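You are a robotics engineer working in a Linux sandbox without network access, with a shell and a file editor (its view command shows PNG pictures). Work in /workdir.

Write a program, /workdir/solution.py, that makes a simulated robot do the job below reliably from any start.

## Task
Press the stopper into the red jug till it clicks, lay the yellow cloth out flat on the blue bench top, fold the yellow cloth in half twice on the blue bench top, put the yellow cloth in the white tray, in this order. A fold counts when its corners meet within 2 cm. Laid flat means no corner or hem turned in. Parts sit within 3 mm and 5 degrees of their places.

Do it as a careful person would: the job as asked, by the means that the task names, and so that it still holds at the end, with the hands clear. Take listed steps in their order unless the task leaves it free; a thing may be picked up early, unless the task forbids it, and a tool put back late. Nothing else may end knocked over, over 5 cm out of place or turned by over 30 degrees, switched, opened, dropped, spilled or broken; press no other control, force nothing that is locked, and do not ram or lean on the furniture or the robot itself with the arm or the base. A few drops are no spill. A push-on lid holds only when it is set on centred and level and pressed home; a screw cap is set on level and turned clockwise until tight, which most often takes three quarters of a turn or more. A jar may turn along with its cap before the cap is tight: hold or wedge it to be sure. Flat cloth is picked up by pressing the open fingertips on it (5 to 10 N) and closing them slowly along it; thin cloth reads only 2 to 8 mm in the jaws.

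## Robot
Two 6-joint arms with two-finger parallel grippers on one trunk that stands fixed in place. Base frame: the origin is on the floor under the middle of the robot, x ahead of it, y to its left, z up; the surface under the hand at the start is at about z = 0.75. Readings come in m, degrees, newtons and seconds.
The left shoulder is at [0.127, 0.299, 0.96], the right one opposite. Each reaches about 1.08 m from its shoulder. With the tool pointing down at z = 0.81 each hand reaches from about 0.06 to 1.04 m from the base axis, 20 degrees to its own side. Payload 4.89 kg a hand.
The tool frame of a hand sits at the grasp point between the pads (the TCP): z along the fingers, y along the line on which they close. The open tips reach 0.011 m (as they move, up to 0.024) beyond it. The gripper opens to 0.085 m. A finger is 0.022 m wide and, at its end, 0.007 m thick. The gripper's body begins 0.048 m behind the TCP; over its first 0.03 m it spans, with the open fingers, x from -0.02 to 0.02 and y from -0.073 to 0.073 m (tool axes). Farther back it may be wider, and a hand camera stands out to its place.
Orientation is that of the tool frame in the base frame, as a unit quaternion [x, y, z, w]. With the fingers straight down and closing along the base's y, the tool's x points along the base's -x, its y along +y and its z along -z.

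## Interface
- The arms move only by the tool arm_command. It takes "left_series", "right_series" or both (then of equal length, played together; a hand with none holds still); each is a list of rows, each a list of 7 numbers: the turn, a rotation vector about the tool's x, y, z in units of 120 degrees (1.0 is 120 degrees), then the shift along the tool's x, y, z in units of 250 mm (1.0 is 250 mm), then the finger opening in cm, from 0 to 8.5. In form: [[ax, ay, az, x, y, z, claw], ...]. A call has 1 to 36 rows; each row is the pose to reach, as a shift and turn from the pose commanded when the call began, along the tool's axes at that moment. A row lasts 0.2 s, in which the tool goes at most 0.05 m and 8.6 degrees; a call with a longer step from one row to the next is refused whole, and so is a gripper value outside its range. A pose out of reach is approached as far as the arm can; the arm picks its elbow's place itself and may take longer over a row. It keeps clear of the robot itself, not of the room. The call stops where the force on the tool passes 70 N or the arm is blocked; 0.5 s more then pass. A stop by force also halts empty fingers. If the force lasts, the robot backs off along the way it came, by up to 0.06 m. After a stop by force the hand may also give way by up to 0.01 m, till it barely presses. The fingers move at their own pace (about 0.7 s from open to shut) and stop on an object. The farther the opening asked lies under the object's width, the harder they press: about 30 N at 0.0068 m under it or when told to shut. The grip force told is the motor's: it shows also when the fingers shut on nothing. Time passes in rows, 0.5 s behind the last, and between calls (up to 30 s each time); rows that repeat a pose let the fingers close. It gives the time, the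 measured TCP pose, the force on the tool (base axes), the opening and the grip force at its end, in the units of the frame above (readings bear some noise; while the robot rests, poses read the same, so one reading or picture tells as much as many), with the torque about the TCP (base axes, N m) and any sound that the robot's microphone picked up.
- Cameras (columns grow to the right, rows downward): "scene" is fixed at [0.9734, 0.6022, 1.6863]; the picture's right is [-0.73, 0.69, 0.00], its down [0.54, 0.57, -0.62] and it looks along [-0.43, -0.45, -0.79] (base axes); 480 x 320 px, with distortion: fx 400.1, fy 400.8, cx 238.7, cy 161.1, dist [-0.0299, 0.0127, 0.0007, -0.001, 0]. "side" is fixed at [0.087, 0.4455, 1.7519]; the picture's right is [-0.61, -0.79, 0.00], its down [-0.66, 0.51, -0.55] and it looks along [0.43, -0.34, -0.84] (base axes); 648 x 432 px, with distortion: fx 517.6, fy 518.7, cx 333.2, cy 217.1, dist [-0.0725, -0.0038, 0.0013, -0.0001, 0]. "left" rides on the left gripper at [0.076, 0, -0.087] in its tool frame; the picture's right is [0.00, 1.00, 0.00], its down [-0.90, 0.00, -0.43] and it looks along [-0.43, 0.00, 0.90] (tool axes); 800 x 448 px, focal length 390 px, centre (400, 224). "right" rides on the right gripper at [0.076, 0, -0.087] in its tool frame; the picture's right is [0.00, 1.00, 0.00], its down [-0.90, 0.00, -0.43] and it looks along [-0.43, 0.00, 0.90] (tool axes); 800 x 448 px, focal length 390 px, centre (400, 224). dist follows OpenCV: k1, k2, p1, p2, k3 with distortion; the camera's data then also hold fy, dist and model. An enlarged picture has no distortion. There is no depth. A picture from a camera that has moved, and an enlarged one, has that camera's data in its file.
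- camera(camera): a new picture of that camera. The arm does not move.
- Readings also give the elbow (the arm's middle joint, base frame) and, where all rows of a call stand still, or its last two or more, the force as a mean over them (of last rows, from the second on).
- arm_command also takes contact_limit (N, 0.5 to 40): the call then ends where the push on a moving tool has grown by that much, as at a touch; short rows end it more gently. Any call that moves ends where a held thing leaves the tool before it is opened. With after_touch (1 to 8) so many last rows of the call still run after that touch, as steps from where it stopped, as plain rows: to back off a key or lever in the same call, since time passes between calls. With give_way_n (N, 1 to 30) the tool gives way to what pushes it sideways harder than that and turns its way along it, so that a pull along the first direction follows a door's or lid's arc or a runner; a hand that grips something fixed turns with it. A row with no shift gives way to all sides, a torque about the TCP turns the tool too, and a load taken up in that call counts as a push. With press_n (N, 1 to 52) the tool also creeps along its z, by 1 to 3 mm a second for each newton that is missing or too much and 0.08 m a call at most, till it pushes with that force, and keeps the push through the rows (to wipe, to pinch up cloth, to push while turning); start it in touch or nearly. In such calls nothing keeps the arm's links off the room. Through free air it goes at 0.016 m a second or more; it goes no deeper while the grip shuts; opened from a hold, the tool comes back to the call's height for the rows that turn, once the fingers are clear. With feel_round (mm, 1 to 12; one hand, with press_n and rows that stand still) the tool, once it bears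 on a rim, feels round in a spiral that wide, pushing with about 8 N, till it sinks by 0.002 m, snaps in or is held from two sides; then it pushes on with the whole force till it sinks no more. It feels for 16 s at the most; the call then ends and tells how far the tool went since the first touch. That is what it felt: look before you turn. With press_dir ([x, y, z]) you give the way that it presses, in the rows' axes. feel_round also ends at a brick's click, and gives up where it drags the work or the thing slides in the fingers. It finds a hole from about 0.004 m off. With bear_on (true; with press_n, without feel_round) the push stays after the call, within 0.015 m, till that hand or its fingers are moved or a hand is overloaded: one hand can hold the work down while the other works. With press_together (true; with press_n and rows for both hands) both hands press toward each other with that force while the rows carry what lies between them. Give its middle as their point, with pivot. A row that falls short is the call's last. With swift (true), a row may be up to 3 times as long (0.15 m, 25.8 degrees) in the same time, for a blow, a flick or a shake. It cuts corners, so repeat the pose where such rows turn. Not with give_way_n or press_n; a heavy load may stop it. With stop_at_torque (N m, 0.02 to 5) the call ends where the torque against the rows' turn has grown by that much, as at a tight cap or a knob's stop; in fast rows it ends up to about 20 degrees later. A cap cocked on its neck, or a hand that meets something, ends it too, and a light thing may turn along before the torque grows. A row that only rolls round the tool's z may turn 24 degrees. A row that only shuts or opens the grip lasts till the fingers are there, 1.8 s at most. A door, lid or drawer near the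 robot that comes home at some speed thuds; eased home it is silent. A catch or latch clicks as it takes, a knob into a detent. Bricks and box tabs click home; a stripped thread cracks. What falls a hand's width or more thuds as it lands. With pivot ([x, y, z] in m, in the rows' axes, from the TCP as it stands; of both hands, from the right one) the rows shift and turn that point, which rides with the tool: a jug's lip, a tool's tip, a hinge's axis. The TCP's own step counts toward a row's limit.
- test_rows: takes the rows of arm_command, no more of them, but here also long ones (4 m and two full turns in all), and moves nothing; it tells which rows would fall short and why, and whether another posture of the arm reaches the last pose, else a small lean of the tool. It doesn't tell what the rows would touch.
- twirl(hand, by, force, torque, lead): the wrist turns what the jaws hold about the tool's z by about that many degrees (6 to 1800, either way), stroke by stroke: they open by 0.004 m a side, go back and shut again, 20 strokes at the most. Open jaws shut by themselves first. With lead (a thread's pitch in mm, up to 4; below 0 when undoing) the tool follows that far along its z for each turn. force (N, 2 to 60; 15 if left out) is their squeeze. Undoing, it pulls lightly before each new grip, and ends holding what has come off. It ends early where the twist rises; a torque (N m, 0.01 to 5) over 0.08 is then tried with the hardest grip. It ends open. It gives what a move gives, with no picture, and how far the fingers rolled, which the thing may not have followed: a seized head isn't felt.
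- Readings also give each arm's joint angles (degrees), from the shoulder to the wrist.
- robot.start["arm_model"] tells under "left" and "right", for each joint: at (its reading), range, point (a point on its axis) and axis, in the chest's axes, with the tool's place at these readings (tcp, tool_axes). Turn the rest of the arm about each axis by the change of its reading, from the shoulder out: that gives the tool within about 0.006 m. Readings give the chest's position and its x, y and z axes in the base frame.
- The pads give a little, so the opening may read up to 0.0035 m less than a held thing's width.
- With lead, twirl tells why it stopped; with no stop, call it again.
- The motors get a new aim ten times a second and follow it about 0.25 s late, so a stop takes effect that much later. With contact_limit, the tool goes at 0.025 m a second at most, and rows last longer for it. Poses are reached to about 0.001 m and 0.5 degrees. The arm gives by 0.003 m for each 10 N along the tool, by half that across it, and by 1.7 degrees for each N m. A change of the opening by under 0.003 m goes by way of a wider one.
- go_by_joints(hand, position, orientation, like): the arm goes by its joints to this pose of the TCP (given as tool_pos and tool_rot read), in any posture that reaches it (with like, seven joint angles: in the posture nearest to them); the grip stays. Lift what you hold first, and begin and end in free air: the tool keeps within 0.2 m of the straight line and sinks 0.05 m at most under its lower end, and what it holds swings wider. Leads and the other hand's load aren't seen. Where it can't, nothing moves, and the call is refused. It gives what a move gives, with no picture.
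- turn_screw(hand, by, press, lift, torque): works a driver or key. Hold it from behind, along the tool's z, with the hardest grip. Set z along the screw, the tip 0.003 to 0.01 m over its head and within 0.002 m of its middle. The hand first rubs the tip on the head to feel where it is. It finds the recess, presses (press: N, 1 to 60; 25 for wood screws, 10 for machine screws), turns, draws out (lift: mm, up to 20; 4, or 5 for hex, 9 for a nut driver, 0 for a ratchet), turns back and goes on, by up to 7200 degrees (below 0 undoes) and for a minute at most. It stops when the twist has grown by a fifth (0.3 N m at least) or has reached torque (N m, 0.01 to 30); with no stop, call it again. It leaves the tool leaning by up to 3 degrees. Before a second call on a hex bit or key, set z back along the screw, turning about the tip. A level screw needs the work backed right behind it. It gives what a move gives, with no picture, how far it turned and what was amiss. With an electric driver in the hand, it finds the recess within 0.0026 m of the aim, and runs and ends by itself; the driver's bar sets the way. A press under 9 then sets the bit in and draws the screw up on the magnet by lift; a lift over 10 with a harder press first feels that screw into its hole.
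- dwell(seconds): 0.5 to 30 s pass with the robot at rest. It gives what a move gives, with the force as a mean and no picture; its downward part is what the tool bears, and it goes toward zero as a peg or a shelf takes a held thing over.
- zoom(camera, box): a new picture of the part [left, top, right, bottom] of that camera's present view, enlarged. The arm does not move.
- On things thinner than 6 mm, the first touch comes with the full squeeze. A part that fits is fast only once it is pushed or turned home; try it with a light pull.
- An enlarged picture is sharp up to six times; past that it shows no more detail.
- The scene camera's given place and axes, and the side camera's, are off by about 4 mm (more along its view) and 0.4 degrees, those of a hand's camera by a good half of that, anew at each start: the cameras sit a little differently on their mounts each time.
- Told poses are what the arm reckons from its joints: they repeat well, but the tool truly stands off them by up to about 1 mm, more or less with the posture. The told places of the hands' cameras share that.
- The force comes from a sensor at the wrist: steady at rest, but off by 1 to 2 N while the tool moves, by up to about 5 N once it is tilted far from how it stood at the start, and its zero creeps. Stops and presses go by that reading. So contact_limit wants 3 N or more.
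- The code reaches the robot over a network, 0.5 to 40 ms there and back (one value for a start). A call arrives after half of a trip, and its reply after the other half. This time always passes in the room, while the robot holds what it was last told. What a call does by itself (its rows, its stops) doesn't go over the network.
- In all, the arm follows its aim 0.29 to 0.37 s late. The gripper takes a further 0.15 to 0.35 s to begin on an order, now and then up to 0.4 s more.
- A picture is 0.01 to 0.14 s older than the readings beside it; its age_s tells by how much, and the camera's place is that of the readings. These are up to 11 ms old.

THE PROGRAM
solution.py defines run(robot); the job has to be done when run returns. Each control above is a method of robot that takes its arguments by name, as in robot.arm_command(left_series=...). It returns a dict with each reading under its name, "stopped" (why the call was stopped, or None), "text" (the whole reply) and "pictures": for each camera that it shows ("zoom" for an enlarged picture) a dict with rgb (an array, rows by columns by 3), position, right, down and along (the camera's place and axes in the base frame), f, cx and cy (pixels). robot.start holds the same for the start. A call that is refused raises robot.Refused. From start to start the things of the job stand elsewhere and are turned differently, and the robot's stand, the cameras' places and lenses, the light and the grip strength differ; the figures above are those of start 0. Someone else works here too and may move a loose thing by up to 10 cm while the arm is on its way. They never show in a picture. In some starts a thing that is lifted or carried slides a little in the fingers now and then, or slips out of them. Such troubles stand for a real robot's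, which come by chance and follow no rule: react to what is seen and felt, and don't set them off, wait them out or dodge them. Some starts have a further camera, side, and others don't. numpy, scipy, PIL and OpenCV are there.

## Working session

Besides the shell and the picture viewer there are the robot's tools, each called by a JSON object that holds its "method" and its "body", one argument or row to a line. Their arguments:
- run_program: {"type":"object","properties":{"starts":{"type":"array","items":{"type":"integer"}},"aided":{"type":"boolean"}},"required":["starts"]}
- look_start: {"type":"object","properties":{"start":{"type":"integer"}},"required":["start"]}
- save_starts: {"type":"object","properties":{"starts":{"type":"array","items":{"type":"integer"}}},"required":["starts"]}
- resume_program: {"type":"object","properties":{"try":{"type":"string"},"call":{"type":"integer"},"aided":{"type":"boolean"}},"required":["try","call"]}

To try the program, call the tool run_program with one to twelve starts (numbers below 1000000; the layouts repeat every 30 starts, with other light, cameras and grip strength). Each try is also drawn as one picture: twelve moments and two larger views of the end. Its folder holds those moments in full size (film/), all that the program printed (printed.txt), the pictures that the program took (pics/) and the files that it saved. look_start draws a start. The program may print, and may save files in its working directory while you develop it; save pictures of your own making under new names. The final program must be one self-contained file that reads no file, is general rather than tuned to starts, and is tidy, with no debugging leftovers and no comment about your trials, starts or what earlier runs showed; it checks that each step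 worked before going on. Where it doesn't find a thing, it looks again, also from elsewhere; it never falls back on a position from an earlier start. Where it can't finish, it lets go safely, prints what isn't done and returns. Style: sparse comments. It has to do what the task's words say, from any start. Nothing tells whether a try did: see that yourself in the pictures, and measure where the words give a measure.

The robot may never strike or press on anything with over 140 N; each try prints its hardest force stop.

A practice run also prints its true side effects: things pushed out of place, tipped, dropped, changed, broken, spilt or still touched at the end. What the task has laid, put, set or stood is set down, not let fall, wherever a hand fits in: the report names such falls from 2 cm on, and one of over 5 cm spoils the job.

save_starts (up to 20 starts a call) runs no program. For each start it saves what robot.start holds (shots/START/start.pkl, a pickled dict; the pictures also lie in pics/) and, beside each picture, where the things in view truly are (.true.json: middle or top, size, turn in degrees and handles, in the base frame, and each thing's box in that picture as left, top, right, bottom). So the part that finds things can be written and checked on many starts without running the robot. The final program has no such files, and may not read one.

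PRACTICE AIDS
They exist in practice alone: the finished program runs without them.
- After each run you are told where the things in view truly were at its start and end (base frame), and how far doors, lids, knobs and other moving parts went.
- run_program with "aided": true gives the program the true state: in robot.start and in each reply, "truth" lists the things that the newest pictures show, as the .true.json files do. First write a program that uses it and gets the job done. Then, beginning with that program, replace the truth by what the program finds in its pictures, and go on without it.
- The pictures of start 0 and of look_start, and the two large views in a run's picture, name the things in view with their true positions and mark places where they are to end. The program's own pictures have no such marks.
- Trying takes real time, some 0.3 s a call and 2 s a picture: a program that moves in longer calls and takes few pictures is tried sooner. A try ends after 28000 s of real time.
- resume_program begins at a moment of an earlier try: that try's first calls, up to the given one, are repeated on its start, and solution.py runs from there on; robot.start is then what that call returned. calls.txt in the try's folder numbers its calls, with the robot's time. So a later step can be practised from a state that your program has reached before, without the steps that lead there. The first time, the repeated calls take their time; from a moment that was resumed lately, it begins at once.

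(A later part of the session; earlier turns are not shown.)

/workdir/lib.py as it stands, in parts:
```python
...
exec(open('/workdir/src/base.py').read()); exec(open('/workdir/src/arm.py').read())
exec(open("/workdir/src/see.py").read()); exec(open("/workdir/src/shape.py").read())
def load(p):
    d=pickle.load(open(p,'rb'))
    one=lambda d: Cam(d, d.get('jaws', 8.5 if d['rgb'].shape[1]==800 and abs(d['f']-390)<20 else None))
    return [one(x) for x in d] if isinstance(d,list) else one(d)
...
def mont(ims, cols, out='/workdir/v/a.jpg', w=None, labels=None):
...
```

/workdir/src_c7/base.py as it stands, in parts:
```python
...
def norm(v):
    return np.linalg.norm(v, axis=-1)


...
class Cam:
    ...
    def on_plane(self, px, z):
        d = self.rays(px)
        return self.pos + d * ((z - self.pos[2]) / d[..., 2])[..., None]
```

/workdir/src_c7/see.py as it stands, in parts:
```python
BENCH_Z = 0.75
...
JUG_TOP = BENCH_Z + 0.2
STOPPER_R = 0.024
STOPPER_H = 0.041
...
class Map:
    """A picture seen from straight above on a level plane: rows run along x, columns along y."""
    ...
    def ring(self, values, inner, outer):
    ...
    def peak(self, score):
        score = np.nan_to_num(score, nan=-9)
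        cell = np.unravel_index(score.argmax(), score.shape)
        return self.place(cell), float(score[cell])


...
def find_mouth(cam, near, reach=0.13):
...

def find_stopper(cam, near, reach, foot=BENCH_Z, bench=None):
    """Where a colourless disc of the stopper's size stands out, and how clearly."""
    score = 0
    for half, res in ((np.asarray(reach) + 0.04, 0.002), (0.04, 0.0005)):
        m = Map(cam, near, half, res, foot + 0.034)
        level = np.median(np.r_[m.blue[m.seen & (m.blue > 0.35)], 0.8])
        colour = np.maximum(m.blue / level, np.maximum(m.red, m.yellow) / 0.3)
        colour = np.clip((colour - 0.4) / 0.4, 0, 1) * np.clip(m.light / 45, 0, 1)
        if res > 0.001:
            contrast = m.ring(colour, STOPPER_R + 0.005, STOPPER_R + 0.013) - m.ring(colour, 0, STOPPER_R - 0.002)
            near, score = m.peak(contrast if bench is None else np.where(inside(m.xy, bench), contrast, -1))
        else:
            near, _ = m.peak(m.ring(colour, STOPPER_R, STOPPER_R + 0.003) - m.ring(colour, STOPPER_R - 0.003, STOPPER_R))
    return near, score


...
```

```bash
cd /workdir && for d in runs/03[2-9]* runs/04* runs/05[0-6]*; do echo "== ${d#runs/} $(grep -h 'V.update' $d/solution.py 2>/dev/null | cut -c1-150 | tr '\n' ' ')"; grep -hE '^\[[^]]*\] REP (hang|fold|down)' $d/log.txt | sed 's/^\[[^]]*\] REP//' | cut -c1-130; done; ls runs/055_start9 | head -30
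```

```text
== 032_start9 
 fold1 spread 340 (+3,+171,z3) (+2,+159,z1) (-2,-169,z1) (-2,-161,z7)
 fold2 spread 38 (-13,+10,z1) (-8,+4,z1) (+19,-11,z1) (+4,-3,z10)
== 033_start9 
 fold1 spread 339 (+7,+170,z1) (+1,+163,z1) (-7,-169,z1) (-1,-163,z4)
== 034_start9 
== 035_start9 
 hang [0.002, 0.0024] (+18,-165,z-173) (+15,-157,z-169) (+2,+168,z-175) (+16,+162,z-170) w295 [ 0.2  0.7 -1.2]
 fold1 spread 337 (+3,+169,z1) (-1,+162,z1) (-0,-168,z1) (-1,-163,z7)
 hang [0.0032, 0.0024] (+17,+83,z-155) (+13,+73,z-153) (-12,+66,z-173) (-28,+71,z-154) w133 [ 0.5  0.1 -0.9]
 fold2 spread 20 (+2,-5,z4) (-1,-1,z3) (+9,+6,z1) (-10,+1,z1)
 hang [0.0076, 0.0036] (+15,+65,z-139) (+13,+60,z-138) (-6,+63,z-142) (-16,+69,z-126) w135 [ 0.8 -0.6 -1.5]
== 036_start9 
 hang [0.0024, 0.002] (+20,-163,z-171) (+15,-159,z-168) (-3,+166,z-175) (+15,+163,z-172) w295 [ 0.1  0.  -1.1]
 fold1 spread 336 (+4,+168,z1) (-1,+164,z1) (-3,-168,z1) (-1,-163,z6)
 hang [0.0032, 0.0024] (+11,+81,z-156) (+10,+68,z-155) (-10,+62,z-175) (-24,+72,z-157) w134 [ 0.2  0.  -1.6]
 fold2 spread 22 (+0,-5,z3) (-3,-1,z2) (+11,+9,z1) (-8,-2,z1)
== 037_start9 
 hang [0.0028, 0.0032] (+20,+77,z-156) (+17,+67,z-153) (-7,+59,z-176) (-23,+67,z-156) w147 [ 0.2 -0.4 -1.1]
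 fold2 {'inset': 0.005, 'shift': 0.0, 'jaws': 8.5} spread 25 (+0,-5,z3) (-3,-2,z2) (+12,+10,z1) (-10,-2,z1)
== 038_start9 
 hang [0.0036, 0.0032] (+17,+82,z-155) (+15,+70,z-155) (-4,+74,z-158) (-23,+84,z-137) w134 [ 0.1  0.1 -1.2]
 fold2 {'inset': 0.016, 'shift': 0.008, 'jaws': 8.5} spread 28 (+8,-4,z2) (+7,+4,z1) (+5,+6,z1) (-20,-6,z1)
== 039_start9 
 hang [0.0032, 0.0032] (+1,+83,z-156) (+7,+58,z-170) (-14,+73,z-176) (-28,+82,z-154) w137 [ 0.5 -0.7 -1. ]
 fold2 {'inset': 0.016, 'shift': 0.0, 'jaws': 6.2} spread 33 (-8,-10,z2) (+11,+14,z7) (+9,+3,z1) (-13,-8,z1)
== 040_start9 
== 041_start9 V.update() 
 hang [0.0032, 0.0032] (+15,+81,z-156) (+14,+69,z-156) (-7,+61,z-175) (-21,+72,z-156) w135 [-0.2  0.1 -0.6]
 down (+142,+84,z-38) (+140,+79,z-38) (+142,+72,z-39) (+121,+84,z-39) w135 [-0.3 -0.8 -1.4]
 fold2 {'lead': 0.12, 'finish': 0.09, 'lean': 35, 'dip': 0.02} spread 24 (+5,-4,z3) (+4,+1,z2) (+6,+8,z1) (-15,-4,z1)
== 042_start9 
== 043_start9 V.update(shift=-0.012, shift_r=-0.012, lead=0.08) 
 hang [0.0043, 0.0028] (+17,+84,z-138) (+16,+73,z-139) (-5,+78,z-176) (-21,+90,z-156) w137 [ 0.3 -0.5 -1.6]
 down (+124,+85,z-34) (+120,+79,z-35) (+151,+77,z-38) (+121,+90,z-38) w135 [-0.7 -0.4 -1.2]
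 fold2 spread 33 (-5,-3,z5) (-9,+3,z4) (+22,+6,z1) (-8,-8,z1)
== 044_start9 V.update(shift=-0.006, shift_r=-0.006, lead=0.08) 
 hang [0.0032, 0.0028] (+8,+81,z-140) (+12,+60,z-148) (-5,+61,z-175) (-19,+69,z-156) w136 [ 0.  -1.  -1.8]
 down (+126,+82,z-39) (+129,+63,z-36) (+145,+60,z-39) (+122,+70,z-39) w135 [-0.7 -0.6 -1.4]
 fold2 spread 24 (-6,-5,z6) (-2,+8,z6) (+15,+3,z3) (-7,-7,z1)
== 045_start9 V.update(shift=0.004, shift_r=0.004, lead=0.08) 
 hang [0.0032, 0.0036] (+18,+81,z-155) (+16,+71,z-153) (-5,+63,z-175) (-18,+72,z-155) w136 [ 0.2  0.1 -0.7]
 down (+145,+83,z-37) (+142,+79,z-38) (+145,+71,z-38) (+119,+82,z-38) w135 [-0.4 -0.3 -1.4]
 fold2 spread 28 (+6,-4,z2) (+5,-1,z2) (+8,+7,z1) (-18,-4,z1)
== 046_start9 V.update(lead=0.08)     V.update(lead=0.06, finish=0.14)     V.update(lead=0.08, finish=0.09) 
 hang [0.0013, 0.0015] (+7,-176,z-184) (+5,-151,z-181) (-9,+176,z-168) (+10,+154,z-202) w296 [ 0.4 -0.1 -1. ]
 down (+173,-173,z-36) (+169,-150,z-38) (+146,+180,z-38) (+185,+160,z-36) w295 [-0.3 -0.4 -1.2]
 fold1 spread 353 (+7,+177,z4) (+2,+154,z1) (-23,-175,z1) (+16,-155,z2)
 hang [0.0028, 0.0028] (+22,+67,z-158) (+28,+11,z-181) (-6,+1,z-201) (+3,+85,z-141) w139 [ 0.2 -0.2 -1.6]
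 down (+145,+75,z-36) (+171,+19,z-38) (+119,-36,z-39) (+101,+90,z-39) w139 [-0.6 -0.6 -1.3]
 fold2 spread 128 (+11,-38,z5) (+37,+19,z2) (-16,+74,z1) (-33,-53,z1)
== 047_start9 V.update(shift=0.004, shift_r=0.002, lead=0.08, jaws=7.4) 
 hang [0.0032, 0.0028] (+13,+81,z-157) (+13,+72,z-156) (-6,+45,z-188) (-21,+72,z-154) w134 [-0.1  0.  -1.5]
 down (+145,+80,z-38) (+141,+76,z-38) (+135,+32,z-23) (+124,+77,z-38) w135 [-0.1 -0.8 -1.3]
 fold2 spread 51 (+9,-14,z1) (+5,-10,z1) (-1,+34,z16) (-12,-11,z1)
== 048_start9 V.update(shift=0.002, jaws=8.5, inset=0.016, press=9) 
== 049_start9 V.update(shift=0.002, jaws=4.2, first=2.2, second=7.0, inset=0.016, press=9) 
== 050_start9 V.update(shift=0.002, shift_r=0.002, lead=0.08, jaws=7.0, crease=(4.2,2.2)) 
 hang [0.0028, 0.0024] (+13,+78,z-155) (+15,+67,z-156) (-7,+64,z-171) (-24,+71,z-153) w136 [ 0.4  0.  -1.2]
 down (+143,+82,z-36) (+140,+77,z-37) (+140,+73,z-38) (+118,+81,z-38) w136 [-0.3 -0.4 -1.5]
 fold2 spread 24 (+7,-4,z3) (+4,+1,z2) (+5,+5,z1) (-17,-3,z1)
== 051_start9 V.update(shift=0.002, jaws=4.2, first=2.2, second=7.0, inset=0.016, press=9) 
 hang [149. 161. 165. 152.]
== 052_start9 V.update(shift=0.003, shift_r=0.002, lead=0.06, finish=0.14, jaws=8.5, crease=(4.2,2.0)) 
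 hang [0.006, 0.0024] (+18,+72,z-150) (+18,+63,z-158) (-5,+77,z-163) (-21,+87,z-140) w135 [ 0.2  0.  -1.4]
 down (+134,+77,z-34) (+142,+74,z-33) (+141,+84,z-37) (+115,+93,z-38) w135 [-0.3 -0.5 -1.3]
 fold2 spread 33 (+2,+5,z5) (+9,+8,z5) (+8,-2,z3) (-18,-11,z1)
== 053_start9 V.update(shift=0.003, shift_r=0.002, lead=0.06, finish=0.14, jaws=6.5, crease=(4.2,1.2)) 
 hang [0.0028, 0.0024] (+5,+73,z-157) (+10,+50,z-171) (-7,+81,z-160) (-22,+86,z-138) w134 [-0.2 -0.1 -1. ]
 down (+145,+78,z-37) (+162,+57,z-34) (+146,+79,z-38) (+121,+86,z-38) w137 [-0.3 -1.1 -1.3]
 fold2 spread 49 (+1,-3,z2) (+18,+17,z5) (+3,-4,z1) (-22,-11,z1)
== 054_start9 V.update(shift=0.008, shift_r=0.004, lead=0.06, finish=0.09, jaws=8.5, way=1, lean=35, x=0.6) 
 hang [0.0036, 0.0036] (+17,+83,z-155) (+16,+72,z-156) (-6,+80,z-158) (-24,+87,z-137) w135 [ 0.6 -0.7 -1.2]
 down (-117,+87,z-38) (-131,+78,z-38) (-135,+89,z-38) (-124,+93,z-31) w135 [ 1.4 -0.2 -0.7]
 fold2 spread 18 (-9,+1,z1) (+4,-9,z1) (+8,+2,z1) (-2,+6,z9)
== 055_start9 V.update(shift=0.008, shift_r=0.004, lead=0.06, finish=0.105, jaws=8.5, way=1, lean=35, x=0.6)     V.update(finish=0.14) 
 hang [0.0041, 0.0032] (+19,+81,z-157) (+17,+70,z-156) (+2,+75,z-159) (-15,+82,z-143) w136 [ 0.1 -0.3 -1. ]
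 down (-130,+86,z-38) (-138,+77,z-38) (-141,+84,z-38) (-128,+89,z-31) w136 [ 1.6  0.2 -1.4]
 fold2 spread 17 (-5,+2,z1) (+3,-7,z1) (+6,+0,z1) (-6,+5,z9)
 hang [0.0036, 0.0024] (+7,+83,z-166) (+5,+82,z-151) (-7,+56,z-158) (-22,+63,z-139) w134 [ 0.4 -0.1 -1.3]
 down (-146,+78,z-38) (-138,+81,z-38) (-145,+61,z-37) (-128,+71,z-31) w132 [ 1.8  1.  -1.7]
== 056_start9 V.update(jaws=6.0, inset=0.012, drag=0.03, lean=35, way=-45) 
 hang [[-13.0, 25.0, -223.0], [2.0, -2.0, -226.0], [-3.0, -27.0, -229.0], [-47.0, -3.0, -205.0]]
calls.txt
film
film.png
hover002left.pkl
hover003right.pkl
hover021left.pkl
hover022right.pkl
log.txt
pics
printed.txt
solution.py
truth.jsonl
view019.pkl
view038.pkl
```

```bash
cd /workdir && for s in 32 36; do grep -E '^\[' runs/061_start$s/log.txt | cut -c1-150; done; ls runs/061_start32/pics | head -40; for s in 41 42; do grep -E '^\[' runs/061_start$s/log.txt | tail -22 | sed 's/np.float64//g; s/array//g; s/  */ /g' | cut -c1-220; done; grep -B3 -A2 -i "70 N\|passed" runs/061_start42/log.txt | cut -c1-330
```

```text
[2.0 3s c3] bench [[ 0.33  -0.675]
[6.4 7s c5] neck [0.4845 0.0748] [ 0.4795 -0.0769] 0.5179729461669922
[12.4 11s c7] neck [0.4832 0.0847] [0.3872 0.0867] 0.5357171893119812
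[23.3 20s c14] mouth [0.0002 0.0003]
[27.2 23s c16] touch 0.0005999999999999339
[31.1 27s c20] neck None [0.484  0.0841] 0.9087975025177002
[36.4 30s c23] top 0.9752 True
[37.5 31s c24] STOPPERED
[38.8 33s c26] neck None [0.4845 0.0831] 0.8926133513450623
[48.8 40s c30] jug down True 0.0
[51.9 43s c33] neck None [0.3942 0.4749] 0.4327238202095032
[59.5 50s c38] neck None [0.3938 0.467 ] 0.6929539442062378
[67.2 56s c43] neck None [0.3942 0.4671] 0.6924682259559631
[75.0 64s c48] neck None [0.3941 0.4672] 0.6937193274497986
[82.7 70s c53] neck None [0.3938 0.4674] 0.6858149766921997
[2.2 4s c3] bench [[ 0.53 -0.68]
[6.5 7s c5] neck [0.6583 0.1772] [0.5775 0.2187] 0.4253593981266022
[12.6 11s c7] neck [0.6604 0.1838] [0.5684 0.1693] 0.5503276586532593
[25.5 22s c14] mouth [-0.0011  0.0001]
[29.4 25s c16] touch 0.0005999999999999339
[34.6 29s c20] neck None [0.6617 0.1811] 0.9637258648872375
[39.9 33s c23] top 0.975 True
[40.9 34s c24] STOPPERED
[42.1 35s c26] neck None [0.6614 0.181 ] 0.957247257232666
[50.9 42s c30] jug down True 0.00029999999999996696
[54.2 45s c33] neck None [0.5983 0.4709] 0.6866558790206909
[61.2 51s c38] neck None [0.5953 0.4685] 0.9532656669616699
[67.6 56s c40] neck None [0.5964 0.4727] 0.5695083737373352
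[75.4 63s c45] neck None [0.5947 0.4684] 0.9533694982528687
[81.5 68s c47] neck None [0.5962 0.4726] 0.5601329803466797
[89.2 75s c52] neck None [0.5949 0.4683] 0.9513434171676636
[95.6 80s c54] neck None [0.5964 0.4727] 0.5586587190628052
[103.3 87s c59] neck None [0.5948 0.4685] 0.9535372853279114
[109.5 91s c61] neck None [0.597  0.4723] 0.570315420627594
000_left.json
000_left.png
000_right.json
000_right.png
000_scene.json
000_scene.png
000_side.json
000_side.png
002_left.json
002_left.png
003_right.json
003_right.png
006_left.json
006_left.png
009_left.json
009_left.png
011_left.json
011_left.png
017_left.json
017_left.png
025_left.json
025_left.png
032_left.json
032_left.png
041_left.json
041_left.png
044_left.json
044_left.png
045_right.json
045_right.png
047_left.json
047_left.png
050_left.json
050_left.png
051_right.json
051_right.png
053_left.json
053_left.png
056_left.json
056_left.png
[667.9 1071s c299] flat? -167:328/15/5 -91:250/2/2 -1:339/3/5 93:331/4/8
[667.9 1071s c299] comb [-0.9751 -0.2218] 0.13
[676.8 1080s c303] rubbed None
[680.1 1087s c304] rubbed None
[684.0 1094s c305] rubbed None
[689.3 1098s c308] view 1.0042058364891955 (True, ([0.5649, 0.0409]))
[689.3 1098s c308] flat? -101:342/2/7 -14:334/3/3 79:335/4/8 165:332/4/1
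[689.3 1098s c308] bias [0.8509 0.5254]
[689.3 1098s c308] fold [0.58 0.035] {'left': {'edge': ([0.6064, 0.2035]), 'xy': ([0.6027, 0.1879]), 'yaw': -104.53232534456318}, 'right': {'edge': ([ 0.5233, -0.1192]), 'xy': ([ 0.5271, -0.1037]), 'yaw': 75.467674655436
[706.6 1142s c315] pinched [(0.0, 32.7), (0.002, 40.9)] [[0.0016, 0.0023], [0.0012, 0.0023]]
[707.9 1146s c316] lifted [(0.0, 32.9), (0.002, 40.8)] None
[712.0 1160s c319] REDO
[712.0 1160s c319] FAILED the cloth is not folded and in the tray
[715.6 1229s c321] neck None [0.4393 0.5172] 0.9628561735153198
[725.2 1251s c325] jug down True 0.006199999999999983
[728.6 1268s c328] neck None [0.4871 0.2424] 0.988684356212616
[735.7 1285s c333] neck None [0.4878 0.2391] 0.9762471318244934
[741.8 1294s c335] neck None [0.4891 0.2392] 0.9690436124801636
[747.1 1302s c337] neck None [0.4884 0.2386] 0.9820317625999451
[754.2 1320s c341] jug down True 0.0008999999999999009
[757.6 1329s c344] neck None [0.5141 0.1829] 0.9998632073402405
[757.6 1329s c344] DONE
[659.8 1019s c309] view 0.9398529739362885 (True, ([0.662 , 0.0901]))
[659.8 1019s c309] flat? -91:331/2/9 1:325/5/9 88:321/4/12 179:325/6/8
[659.8 1019s c309] swivel 91.52330211276677
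[673.0 1032s c313] rubbed None
[679.3 1037s c316] view 0.9332145243929603 (True, ([0.6393, 0.0933]))
[679.3 1037s c316] flat? -93:331/6/9 -2:328/3/12 90:324/5/9 177:314/6/10
[679.3 1037s c316] comb [-0.9985 0.0549] 0.127
[687.1 1043s c320] rubbed None
[690.3 1048s c321] rubbed None
[694.1 1054s c322] rubbed None
[699.1 1058s c325] view 0.9507061706393404 (True, ([0.6583, 0.0892]))
[699.1 1058s c325] flat? -179:330/4/11 -88:323/2/7 -1:321/3/9 90:335/4/8
[699.1 1058s c325] bias [ 0.7196 -0.6944]
[699.1 1058s c325] fold [0.58 0.089] {'left': {'edge': ([0.6577, 0.252 ]), 'xy': ([0.6575, 0.236 ]), 'yaw': -89.60111731259529}, 'right': {'edge': ([ 0.6589, -0.075 ]), 'xy': ([ 0.6596, -0.059 ]), 'yaw': 90.3988826874047
[714.8 1080s c332] pinched [(0.0019, 28.8), (0.0, 18.6)] [[0.0022, 0.0], [0.0022, 0.0]]
[716.0 1082s c333] lifted [(0.0019, 28.8), (0.0, 18.0)] None
[719.8 1087s c336] REDO
[719.8 1087s c336] FAILED the cloth is not folded and in the tray
[723.6 1090s c338] neck None [0.4938 0.5647] 0.9731197357177734
[731.9 1097s c342] jug down True 0.0016999999999999238
[735.1 1101s c345] neck None [0.5428 0.263 ] 0.9597046375274658
[735.1 1101s c345] DONE
      c277 t589.5 {} l:3 p[0.486  0.2022 0.8134] a[30.  0. -0.] f[ 1.6 -0.4 -0.3] g0.0019 28.3 r:3 p[0.6945 0.1227 0.8146] a[121.   0.  -0.] f[-1.1  0.  -0.2] g0.0015 28.6 
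[589.5 942s c277] lifted [(0.0019, 28.3), (0.0015, 28.6)] None
      c278 t593.3 {} l:16 p[0.4727 0.2047 1.1107] a[-65.  -0.  -0.] f[ 0.7 -9.8  0. ] g0.0019 28.4 r:16 p[ 0.4737 -0.0272  1.1094] a[70.  0.  0.] f[ 0.4  9.7 -0.1] g0.0015 29.6 
      c279 t594.2 {'contact_limit': 3} l:21 p[0.4748 0.2055 1.1132] a[-65.   0.  -0.] f[ 0.  -3.7 -0.2] g0.0019 29.1 r:21 p[ 0.4729 -0.0279  1.1101] a[70.  0.  1.] f[-0.1  2.7 -0.2] g0.0015 28.7 ['stops so far: 1, the hardest at 70 N', 'stopped in row 2 (left hand): the force on the tool passed its limit at 70 N (the readings ar
[594.2 951s c279] taut 0.23342831876188458
      c280 t598.6 {} l:19 p[0.837  0.2033 0.8048] a[-64.  -0.   0.] f[-0.2 -1.1 -0.7] g0.0019 28.8 r:19 p[ 0.8357 -0.0251  0.8039] a[71. -0. -0.] f[-0.4  0.5 -0.1] g0.0015 29.2 ['stops so far: 1, the hardest at 70 N']
[598.6 960s c280] laid [(0.0019, 28.8), (0.0015, 29.2)]
      c281 t600.0 {} l:1 p[0.8369 0.2033 0.8046] a[-64.  -0.   0.] f[-0.1  0.1  0.1] g0.04 0.0 r:1 p[ 0.8357 -0.025   0.8039] a[71. -0. -0.] f[-0.2 -0.7  0.2] g0.0407 0.1 ['stops so far: 1, the hardest at 70 N']
      c282 t601.5 {} l:4 p[0.8366 0.2035 0.8639] a[-64.  -0.   0.] f[ 0.4  0.1 -0.2] g0.04 0.0 r:4 p[ 0.8361 -0.0248  0.8641] a[71. -0. -0.] f[-0.3 -0.5  0.2] g0.0407 0.0 ['stops so far: 1, the hardest at 70 N']
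      c283 t605.3 {} l:16 p[0.5361 0.1108 1.2001] a[-0.  0.  0.] f[0.5 0.2 0.2] g0.0851 0.0 r:16 p[ 0.458  -0.4224  1.0604] a[-0. -0. -0.] f[ 0.  -0.4  0.1] g0.0851 0.0 ['stops so far: 1, the hardest at 70 N']
      c284 camera {'camera': 'left'}
[605.3 966s c284] view 0.8815860993539762 (True, array([0.7072, 0.1001]))
[605.3 966s c284] smooth [-0.9997  0.025 ] 0.128
      c285 t609.1 {} l:15 p[0.6029 0.2236 0.8186] a[-91.  -0.  -0.] f[-0.1  0.  -0.1] g0.0603 0.0 r:15 p[ 0.5961 -0.0305  0.8216] a[89.  0.  0.] f[ 0.  -0.4  0.7] g0.0599 0.0 ['stops so far: 1, the hardest at 70 N']
      c286 t610.7 {} l:5 p[0.6028 0.2245 0.7743] a[-91.   0.  -0.] f[0.3 0.2 0. ] g0.0603 0.0 r:5 p[ 0.596  -0.0319  0.7738] a[89.  0. -0.] f[ 0.1 -0.8  0.3] g0.0599 0.0 ['stops so far: 1, the hardest at 70 N']
      c287 t612.1 {'press_n': 4} l:4 p[0.6031 0.2245 0.7697] a[-91.   0.  -0.] f[ 0.2 -0.2  4.4] g0.0607 1.3 r:4 p[ 0.5963 -0.0313  0.7702] a[89.  0. -0.] f[ 0.3 -0.5  4.9] g0.0603 0.7 ['stops so far: 1, the hardest at 70 N']
      c288 t614.1 {'press_n': 4} l:7 p[0.5382 0.2271 0.7695] a[-92.   0.   0.] f[1.4 0.4 4.2] g0.0607 0.6 r:7 p[ 0.5321 -0.0297  0.7701] a[89.  0.  0.] f[ 1.7 -0.5  3.7] g0.0603 0.5 ['stops so far: 1, the hardest at 70 N']
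[614.1 974s c288] rubbed None
      c289 t615.3 {} l:3 p[0.5377 0.2271 0.8182] a[-92.   0.   0.] f[ 0.1  0.  -0.3] g0.0603 0.0 r:3 p[ 0.5318 -0.0296  0.8187] a[89. -0.  0.] f[ 0.1 -0.6 -0.4] g0.0599 0.1 ['stops so far: 1, the hardest at 70 N']
      c290 t619.2 {} l:16 p[0.5774 0.1203 1.1998] a[-0.  0. -0.] f[ 0.4  0.2 -0.1] g0.0851 0.1 r:16 p[ 0.4604 -0.4246  1.0611] a[ 0.  0. -0.] f[ 0.4 -0.2  0.1] g0.0851 0.0 ['stops so far: 1, the hardest at 70 N']
      c291 camera {'camera': 'left'}
[619.2 978s c291] view 0.9433905101358875 (True, array([0.6558, 0.099 ]))
[619.2 978s c291] flat? -91:331/4/6 -1:333/22/14 91:326/12/38 178:321/3/5
[619.2 978s c291] swivel 89.23210776436451
      c292 t624.0 {} l:20 p[0.7575 0.2048 0.8183] a[-135.   -1.   -0.] f[0.2 0.2 0.5] g0.0603 0.1 r:20 p[ 0.5559 -0.0027  0.8186] a[46. -0. -0.] f[ 0.2 -0.5  0.5] g0.0599 0.2 ['stops so far: 1, the hardest at 70 N']
      c293 t625.4 {} l:4 p[0.7598 0.204  0.7736] a[-135.    0.    0.] f[ 0.7 -0.2  0.7] g0.0603 0.1 r:4 p[ 0.5561 -0.002   0.7735] a[45.  0.  0.] f[-0.1 -0.7  0.6] g0.0599 0.1 ['stops so far: 1, the hardest at 70 N']
      c294 t626.8 {'press_n': 4} l:4 p[0.7601 0.2037 0.7696] a[-135.    0.    0.] f[ 0.1 -0.5  3.9] g0.0603 0.1 r:4 p[ 0.5561 -0.002   0.7702] a[45.  0.  0.] f[-0.7 -0.3  4.4] g0.0603 0.6 ['stops so far: 1, the hardest at 70 N']
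      c295 t632.2 {'press_n': 4} l:24 p[0.5384 0.1919 0.7696] a[-45.   0.  -0.] f[1.7 0.7 5.3] g0.0603 0.4 r:24 p[ 0.7415 -0.0146  0.7699] a[134.  -0.  -0.] f[-0.9 -1.7  4.1] g0.0607 0.7 ['stops so far: 1, the hardest at 70 N']
[632.2 991s c295] rubbed None
      c296 t633.4 {} l:3 p[0.5378 0.1915 0.8185] a[-45.   0.  -0.] f[-0.4 -0.1  0. ] g0.0603 0.1 r:3 p[ 0.7416 -0.0141  0.8185] a[134.  -0.  -0.] f[ 0.  -0.5 -0.4] g0.0599 0.1 ['stops so far: 1, the hardest at 70 N']
      c297 t638.5 {} l:21 p[0.5116 0.11   1.1994] a[ 0. -0. -0.] f[0.2 0.1 0. ] g0.0851 0.2 r:21 p[ 0.4624 -0.4271  1.0592] a[ 0. -0.  0.] f[ 0.5 -0.6  0.1] g0.0851 0.1 ['stops so far: 1, the hardest at 70 N']
      c298 camera {'camera': 'left'}
      c299 t640.1 {} l:4 p[0.5353 0.1093 1.2282] a[ 0. 16.  0.] f[-1.   0.3 -0.7] g0.0851 0.1 ['stops so far: 1, the hardest at 70 N']
      c300 camera {'camera': 'left'}
[640.1 997s c300] view 0.9329650256181775 (True, array([0.6412, 0.0901]))
[640.1 997s c300] flat? -95:326/3/9 -4:327/4/7 86:338/26/14 178:320/18/45
[640.1 997s c300] comb [-0.9994  0.0345] 0.127
      c301 t644.0 {} l:15 p[0.6274 0.22   0.8188] a[-92.  -0.   0.] f[-0.2 -0.3  0. ] g0.0599 0.1 r:15 p[ 0.6186 -0.0346  0.8178] a[88.  0. -0.] f[ 0.1 -0.5  0.3] g0.0599 0.0 ['stops so far: 1, the hardest at 70 N']
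      c302 t645.4 {} l:4 p[0.6267 0.2202 0.7737] a[-92.  -0.   0.] f[ 0.3 -0.2  0.4] g0.0599 0.0 r:4 p[ 0.6185 -0.0336  0.7736] a[88.  0. -0.] f[ 0.  -0.3  0.3] g0.0599 0.1 ['stops so far: 1, the hardest at 70 N']
      c303 t646.7 {'press_n': 4} l:4 p[0.6268 0.2203 0.7697] a[-92.  -0.   0.] f[0.1 0.4 3.3] g0.0603 0.7 r:4 p[ 0.6185 -0.0335  0.7701] a[88.  0. -0.] f[ 0.  -1.1  4.9] g0.0603 0.8 ['stops so far: 1, the hardest at 70 N']
      c304 t647.7 {'press_n': 4} l:2 p[0.6202 0.2168 0.7695] a[-90.  -0.   0.] f[1.3 1.2 5. ] g0.0603 0.9 r:2 p[ 0.6193 -0.0381  0.7702] a[90. -0. -0.] f[-0.1  0.8  2.6] g0.0603 0.7 ['stops so far: 1, the hardest at 70 N']
[647.7 1003s c304] rubbed None
      c305 t650.9 {'press_n': 4} l:13 p[0.48   0.2157 0.7695] a[-90.   0.  -0.] f[ 1.9 -0.1  5.8] g0.0607 1.4 r:13 p[ 0.4807 -0.0384  0.7701] a[90. -0. -0.] f[ 1.3 -0.3  3.8] g0.0603 0.7 ['stops so far: 1, the hardest at 70 N']
[650.9 1008s c305] rubbed None
      c306 t654.7 {'press_n': 4} l:16 p[0.6551 0.2164 0.7694] a[-90.  -0.   0.] f[-1.1  0.5  4.7] g0.0603 1.4 r:16 p[ 0.6544 -0.0366  0.77  ] a[90. -0. -0.] f[-1.3 -0.7  3.2] g0.0603 0.8 ['stops so far: 1, the hardest at 70 N']
[654.7 1015s c306] rubbed None
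      c307 t655.9 {} l:3 p[0.655  0.2156 0.8183] a[-90.  -0.   0.] f[ 0.3  0.4 -0.9] g0.0603 0.0 r:3 p[ 0.655  -0.0373  0.8184] a[90. -0.  0.] f[ 0.1 -0.5  0. ] g0.0599 0.0 ['stops so far: 1, the hardest at 70 N']
      c308 t659.8 {} l:16 p[0.525  0.1081 1.2   ] a[ 0. -0.  0.] f[ 0.   0.  -0.2] g0.0851 0.1 r:16 p[ 0.4599 -0.4248  1.061 ] a[-0. -0.  0.] f[-0.1  0.  -0.1] g0.0851 0.1 ['stops so far: 1, the hardest at 70 N']
      c309 camera {'camera': 'left'}
[659.8 1019s c309] view 0.9398529739362885 (True, array([0.662 , 0.0901]))
[659.8 1019s c309] flat? -91:331/2/9 1:325/5/9 88:321/4/12 179:325/6/8
[659.8 1019s c309] swivel 91.52330211276677
      c310 t664.8 {} l:21 p[0.7654 0.1919 0.8196] a[-135.   -0.   -0.] f[ 0.3  0.8 -0.1] g0.0599 0.1 r:21 p[ 0.5581 -0.0119  0.8192] a[45.  0. -0.] f[-0.2 -0.4  0.6] g0.0599 0.1 ['stops so far: 1, the hardest at 70 N']
      c311 t666.2 {} l:4 p[0.7642 0.193  0.7737] a[-135.    0.    0.] f[0.  0.2 0.1] g0.0603 0.0 r:4 p[ 0.5589 -0.0123  0.7734] a[45.  0.  0.] f[-0.2 -0.3  0.3] g0.0599 0.1 ['stops so far: 1, the hardest at 70 N']
      c312 t667.6 {'press_n': 4} l:4 p[0.7647 0.1932 0.7696] a[-135.    0.    0.] f[-0.7  0.5  4.1] g0.0603 1.3 r:4 p[ 0.5587 -0.0123  0.7698] a[45.  0.  0.] f[-0.8 -1.   4.6] g0.0603 0.8 ['stops so far: 1, the hardest at 70 N']
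      c313 t673.0 {'press_n': 4} l:24 p[0.5376 0.1914 0.7694] a[-45.   0.   0.] f[0.9 1.3 4.8] g0.0607 1.1 r:24 p[ 0.7436 -0.0141  0.7699] a[135.  -0.  -0.] f[-0.7 -1.7  4.4] g0.0603 0.5 ['stops so far: 1, the hardest at 70 N']
[673.0 1032s c313] rubbed None
      c314 t674.2 {} l:3 p[0.537  0.1919 0.8177] a[-45.   0.   0.] f[-0.2  0.5 -0.5] g0.0603 0.0 r:3 p[ 0.7432 -0.0132  0.8182] a[135.  -0.  -0.] f[-0.1 -0.7 -0.1] g0.0599 0.0 ['stops so far: 1, the hardest at 70 N']
      c315 t679.3 {} l:22 p[0.5099 0.1094 1.2006] a[-0. -0. -0.] f[0.2 0.2 0. ] g0.0851 0.0 r:22 p[ 0.4617 -0.4274  1.0582] a[-0.  0.  0.] f[ 0.3 -0.5  0. ] g0.0851 0.0 ['stops so far: 1, the hardest at 70 N']
      c316 camera {'camera': 'left'}
[679.3 1037s c316] view 0.9332145243929603 (True, array([0.6393, 0.0933]))
[679.3 1037s c316] flat? -93:331/6/9 -2:328/3/12 90:324/5/9 177:314/6/10
[679.3 1037s c316] comb [-0.9985  0.0549] 0.127
      c317 t683.2 {} l:15 p[0.6329 0.2241 0.8198] a[-93.   0.  -0.] f[-0.2  0.1  0. ] g0.0599 0.0 r:15 p[ 0.6158 -0.0313  0.8198] a[87. -0.  0.] f[ 0.1 -0.7  0.2] g0.0599 0.1 ['stops so far: 1, the hardest at 70 N']
      c318 t684.6 {} l:4 p[0.6322 0.2213 0.7735] a[-93.   0.   0.] f[0.2 0.  0.3] g0.0599 0.0 r:4 p[ 0.6179 -0.033   0.7733] a[87.  0. -0.] f[-0.3 -0.6  0.7] g0.0599 0.1 ['stops so far: 1, the hardest at 70 N']
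      c319 t686.0 {'press_n': 4} l:4 p[0.6321 0.2214 0.7698] a[-93.   0.   0.] f[-0.1  0.1  3.4] g0.0603 0.5 r:4 p[ 0.618  -0.033   0.7698] a[87. -0. -0.] f[-0.8 -0.9  5.1] g0.0603 1.0 ['stops so far: 1, the hardest at 70 N']
      c320 t687.1 {'press_n': 4} l:2 p[0.6194 0.2158 0.7695] a[-90.  -0.   0.] f[1.5 0.4 2.8] g0.0603 1.1 r:2 p[ 0.6203 -0.0378  0.7702] a[90. -0.  0.] f[-0.1  0.9  4.4] g0.0603 1.0 ['stops so far: 1, the hardest at 70 N']
[687.1 1043s c320] rubbed None
      c321 t690.3 {'press_n': 4} l:13 p[0.4808 0.2161 0.7697] a[-90.   0.   0.] f[1.2 0.2 3.6] g0.0603 0.7 r:13 p[ 0.4798 -0.038   0.7701] a[90.  0. -0.] f[ 0.8 -0.6  3.5] g0.0603 0.8 ['stops so far: 1, the hardest at 70 N']
[690.3 1048s c321] rubbed None
      c322 t694.1 {'press_n': 4} l:16 p[0.6551 0.2167 0.7697] a[-90.  -0.  -0.] f[-1.7  0.4  4.5] g0.0603 1.1 r:16 p[ 0.6549 -0.0381  0.7701] a[90. -0.  0.] f[-1.  0.  3.] g0.0603 0.8 ['stops so far: 1, the hardest at 70 N']
[694.1 1054s c322] rubbed None
      c323 t695.3 {} l:3 p[0.6547 0.2167 0.8181] a[-90.  -0.  -0.] f[-0.1  0.6 -0.3] g0.0599 0.0 r:3 p[ 0.6552 -0.0386  0.8187] a[90.  0.  0.] f[-0.2  0.  -0.2] g0.0599 0.1 ['stops so far: 1, the hardest at 70 N']
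      c324 t699.1 {} l:16 p[0.5231 0.1079 1.1996] a[0. 0. 0.] f[-0.2  0.   0.1] g0.0851 0.0 r:16 p[ 0.459  -0.4236  1.061 ] a[-0. -0. -0.] f[ 0.1 -0.5 -0.1] g0.0851 0.1 ['stops so far: 1, the hardest at 70 N']
      c325 camera {'camera': 'left'}
[699.1 1058s c325] view 0.9507061706393404 (True, array([0.6583, 0.0892]))
[699.1 1058s c325] flat? -179:330/4/11 -88:323/2/7 -1:321/3/9 90:335/4/8
[699.1 1058s c325] bias [ 0.7196 -0.6944]
[699.1 1058s c325] fold [0.58  0.089] {'left': {'edge': array([0.6577, 0.252 ]), 'xy': array([0.6575, 0.236 ]), 'yaw': -89.60111731259529}, 'right': {'edge': array([ 0.6589, -0.075 ]), 'xy': array([ 0.6596, -0.059 ]), 'yaw': 90.39888268740471}} Fold(jaws=4.0, hang=0.172, finish=0.14) [ 0.817 -0.071  0.751  0.504 -0.078  0.751  0
      c326 t703.1 {} l:15 p[0.6571 0.2364 0.8448] a[-90.   0.  -0.] f[ 0.2  0.2 -0.5] g0.0403 0.1 r:15 p[ 0.6608 -0.0595  0.845 ] a[90.  0. -0.] f[ 0.  -0.3  0.6] g0.0396 0.1 ['stops so far: 1, the hardest at 70 N']
      c327 camera {'camera': 'left'}
      c328 camera {'camera': 'right'}
      c329 t704.6 {} l:4 p[0.6575 0.2359 0.7802] a[-90.   0.  -0.] f[-0.2  0.   0.4] g0.0403 0.1 r:4 p[ 0.6598 -0.0588  0.7798] a[90.  0. -0.] f[ 0.  -0.8  0.4] g0.0396 0.1 ['stops so far: 1, the hardest at 70 N']
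      c330 t711.8 {'press_n': 9} l:6 p[0.6586 0.2355 0.775 ] a[-90.   0.  -0.] f[ 0.4 -0.3  8.3] g0.0022 8.3 r:6 p[ 0.6604 -0.0589  0.7753] a[90.  1.  0.] f[ 0.5 -1.4 10.1] g0.0 2.2 ['stops so far: 1, the hardest at 70 N']
      c331 t713.0 {'press_n': 6} l:3 p[0.6586 0.2355 0.775 ] a[-89.   0.  -0.] f[ 0.5 -0.1  6.4] g0.0022 8.8 r:3 p[ 0.6603 -0.0588  0.7754] a[90.  0.  0.] f[ 1.3 -0.9  6.4] g0.0 2.1 ['stops so far: 1, the hardest at 70 N']
      c332 t714.8 {'press_n': 3} l:3 p[0.6583 0.2357 0.775 ] a[-89.   0.  -0.] f[-0.6  0.6  4.5] g0.0019 28.8 r:3 p[ 0.6597 -0.0587  0.7757] a[90.  0.  0.] f[ 0.9 -0.7  2.7] g0.0 18.6 ['stops so far: 1, the hardest at 70 N']
[714.8 1080s c332] pinched [(0.0019, 28.8), (0.0, 18.6)] [[0.0022, 0.0], [0.0022, 0.0]]
      c333 t716.0 {} l:3 p[0.6581 0.2358 0.8133] a[-89.   0.  -0.] f[0.2 0.1 0. ] g0.0019 28.8 r:3 p[ 0.6594 -0.0585  0.8143] a[90.  0.  0.] f[-0.4 -0.7 -0.1] g0.0 18.0 ['stops so far: 1, the hardest at 70 N']
[716.0 1082s c333] lifted [(0.0019, 28.8), (0.0, 18.0)] None
      c334 t717.2 {} l:3 p[0.6571 0.2359 0.7803] a[-89.   0.  -0.] f[-0.3  0.6  0.4] g0.0019 28.6 r:3 p[ 0.6598 -0.0599  0.78  ] a[90.  0.  0.] f[ 0.3 -0.6  0.3] g0.0 18.2 ['stops so far: 1, the hardest at 70 N']
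      c335 t718.4 {} l:1 p[0.657  0.2359 0.7803] a[-89.   0.  -0.] f[-0.3  0.7  0.5] g0.04 0.0 r:1 p[ 0.6598 -0.0599  0.7801] a[90.  0.  0.] f[ 0.2 -0.6  0.1] g0.04 0.0 ['stops so far: 1, the hardest at 70 N']
      c336 t719.8 {} l:4 p[0.657  0.2361 0.8399] a[-89.   0.  -0.] f[0.4 0.3 0.3] g0.04 0.1 r:4 p[ 0.6597 -0.0601  0.8395] a[90.  0.  0.] f[ 0.1 -0.5 -0.4] g0.04 0.0 ['stops so far: 1, the hardest at 70 N']
[719.8 1087s c336] REDO
[719.8 1087s c336] FAILED the cloth is not folded and in the tray
      c337 t723.6 {} l:16 p[0.4953 0.5636 1.0305] a[-54.  -0.  -0.] f[0.1 0.2 0. ] g0.0847 0.0 r:16 p[ 0.4587 -0.423   1.0611] a[0. 0. 0.] f[ 0.  -0.1  0.3] g0.0851 0.0 ['stops so far: 1, the hardest at 70 N']
      c338 camera {'camera': 'left'}
[723.6 1090s c338] neck None [0.4938 0.5647] 0.9731197357177734
      c339 t725.5 {} l:6 p[0.495  0.5643 0.9257] a[-54.  -0.  -0.] f[0.1 0.6 0.3] g0.0847 0.0 ['stops so far: 1, the hardest at 70 N']
      c340 t727.0 {} l:1 p[0.4949 0.5642 0.9257] a[-54.  -0.  -0.] f[-0.6 -0.2  0.2] g0.057 28.6 ['stops so far: 1, the hardest at 70 N']
      c341 t730.8 {} l:16 p[0.5448 0.2563 0.9297] a[-54.   0.   0.] f[-0.6  0.1 -2.7] g0.057 28.8 ['stops so far: 1, the hardest at 70 N']
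      c342 t731.9 {'contact_limit': 4} l:3 p[0.5448 0.2565 0.9267] a[-54.   0.   0.] f[ 0.1  0.3 -1.8] g0.057 29.0 ['stops so far: 1, the hardest at 70 N', "stopped in row 3 (left hand): the force on the tool changed by as much as was asked; the commanded pose now lies on the row's line, as far along as the tool got"]
[731.9 1097s c342] jug down True 0.0016999999999999238
      c343 t733.9 {} l:4 p[0.5442 0.2566 1.0297] a[-54.   0.   0.] f[ 0.1  0.  -0.5] g0.0851 0.1 ['stops so far: 1, the hardest at 70 N']
      c344 t735.1 {} l:3 p[0.5453 0.2562 1.0295] a[-54.   0.   0.] f[ 0.   0.5 -0.5] g0.0851 0.1 r:3 p[ 0.4602 -0.4254  1.0604] a[0. 0. 0.] f[-0.3 -0.5  0. ] g0.0851 0.1 ['stops so far: 1, the hardest at 70 N']
      c345 camera {'camera': 'left'}
[735.1 1101s c345] neck None [0.5428 0.263 ] 0.9597046375274658
```

```bash
cd /workdir && cat > t23.py <<'P'
from lib import *
def pic(p):
    d=json.load(open(p+'.json')); d['rgb']=cv2.imread(p+'.png')[:,:,::-1]; return Cam(d,8.5)
fs=['runs/061_start32/pics/025_left','runs/061_start32/pics/032_left','runs/061_start32/pics/041_left']+sorted(glob.glob('runs/061_start36/pics/*left.png'))[-6:]
fs=[f.replace('.png','') for f in fs]
mont([pic(f).rgb for f in fs],3,w=480,labels=[f[14:] for f in fs])
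P
python3 t23.py; cat runs/061_start32/pics/032_left.json | head -c 600
```

```text
{"position": [0.4743, 0.0028, 1.1172], "right": [-0.9897, 0.1428, 0.0036], "down": [0.1304, 0.8928, 0.4312], "along": [0.0584, 0.4272, -0.9022], "f": 389.8, "cx": 400.0, "cy": 224.0, "age_s": 0.079}
```

View /workdir/v/a.jpg

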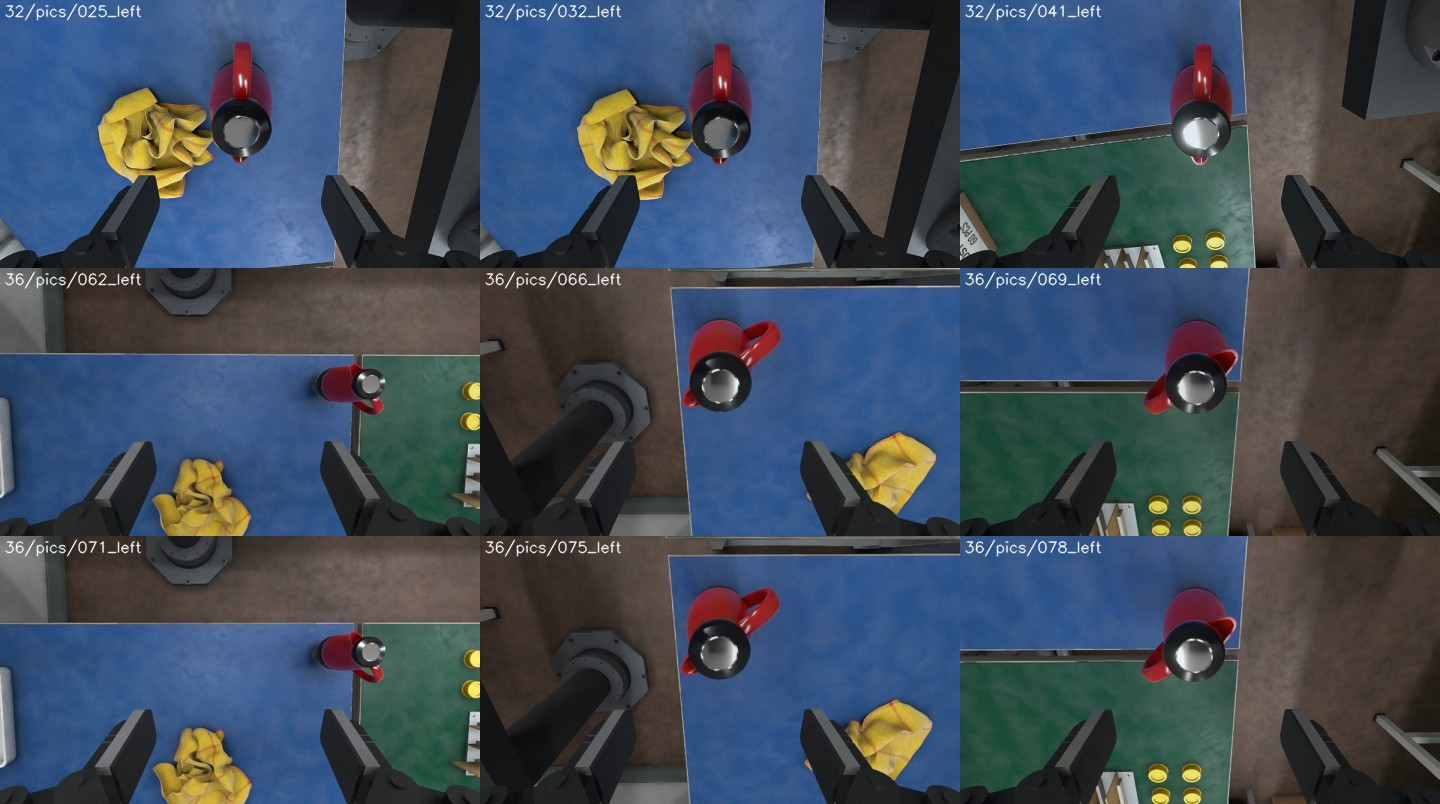

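```bash
cd /workdir && python3 - <<'P'
s=open('src/see.py').read()
s=s.replace('''def find_stopper(cam, near, reach, foot=BENCH_Z, bench=None):''','''def find_knob(cam, near, reach=0.13):
    """The stopper in the jug: a dark, colourless ring with red beside it."""
    score = 0
    for half, res in ((reach + 0.04, 0.002), (0.04, 0.0005)):
        m = Map(cam, near, half, res, JUG_TOP - 0.007)
        colour = np.clip((m.light - m.rgb.min(-1) - 0.12 * m.light - 3) / 14, 0, 1)
        if res > 0.001:
            red = np.minimum(m.ring((m.red > 0.3) & (m.yellow < 0.2), STOPPER_R, STOPPER_R + 0.014) / 0.08, 1)
            near, score = m.peak(red * (m.ring(colour, STOPPER_R + 0.002, STOPPER_R + 0.008) - m.ring(colour, 0, STOPPER_R - 0.002)))
        else:
            near, _ = m.peak(m.ring(colour, STOPPER_R, STOPPER_R + 0.003) - m.ring(colour, STOPPER_R - 0.003, STOPPER_R))
    return near, score


def find_stopper(cam, near, reach, foot=BENCH_Z, bench=None):''')
open('src/see.py','w').write(s)
P
cat > t23.py <<'P'
from lib import *
def pic(p):
    d=json.load(open(p+'.json')); d['rgb']=cv2.imread(p+'.png')[:,:,::-1]; return Cam(d,8.5)
rng=np.random.default_rng(0)
for d in sorted(glob.glob('runs/061*')):
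    o=[]
    for f in sorted(glob.glob(d+'/pics/*left.json')):
        j=json.load(open(f))
        if abs(j['position'][2]-1.117)>0.003: continue
        c=pic(f[:-5]); g=c.on_plane(np.array([400.,215]),0.943)[:2]
        a,s0=find_stopper(c,g,0.13,JUG_TOP-STOPPER_H); k,s=find_knob(c,g); mo=find_mouth(c,g)
        o.append(f"{'M' if mo is not None else ''}{s0:.2f}/{s:.2f}/{1000*norm(a-k):.0f}")
    print(d[9:],*o)
P
python3 t23.py
```

```text
start32 M0.56/0.36/170 M0.54/0.31/103 0.91/0.92/1 0.90/0.90/0 0.44/0.82/127 0.70/0.75/0 0.69/0.74/0 0.69/0.74/1 0.68/0.72/1
start36 M0.42/0.35/97 M0.55/0.34/95 0.96/0.97/0 0.96/0.98/1 0.69/0.94/0 0.96/0.99/0 0.56/0.92/0 0.94/0.98/0 0.56/0.91/1 0.95/1.00/0 0.56/0.89/1 0.96/0.99/0 0.56/0.91/0
start39 M0.64/0.32/87 M0.56/0.30/148 0.97/0.99/1 0.97/0.99/1 0.98/1.00/0 0.98/1.00/1 0.96/0.97/1
start41 M0.64/0.35/89 M0.49/0.34/152 0.96/0.98/0 0.97/0.98/1 0.96/0.96/0 0.96/0.97/0 0.99/0.92/1 0.98/1.00/0 0.97/0.99/0 0.98/0.99/0 1.00/0.98/0
start42 M0.59/0.28/161 M0.45/0.30/53 0.96/0.99/1 0.96/0.99/1 0.98/1.00/0 0.97/1.00/0 0.96/0.98/1
start43 M0.61/0.36/97 M0.38/0.33/122 0.95/0.97/1 0.95/0.98/1 0.93/0.99/0 0.93/0.99/0 0.97/0.99/1
```

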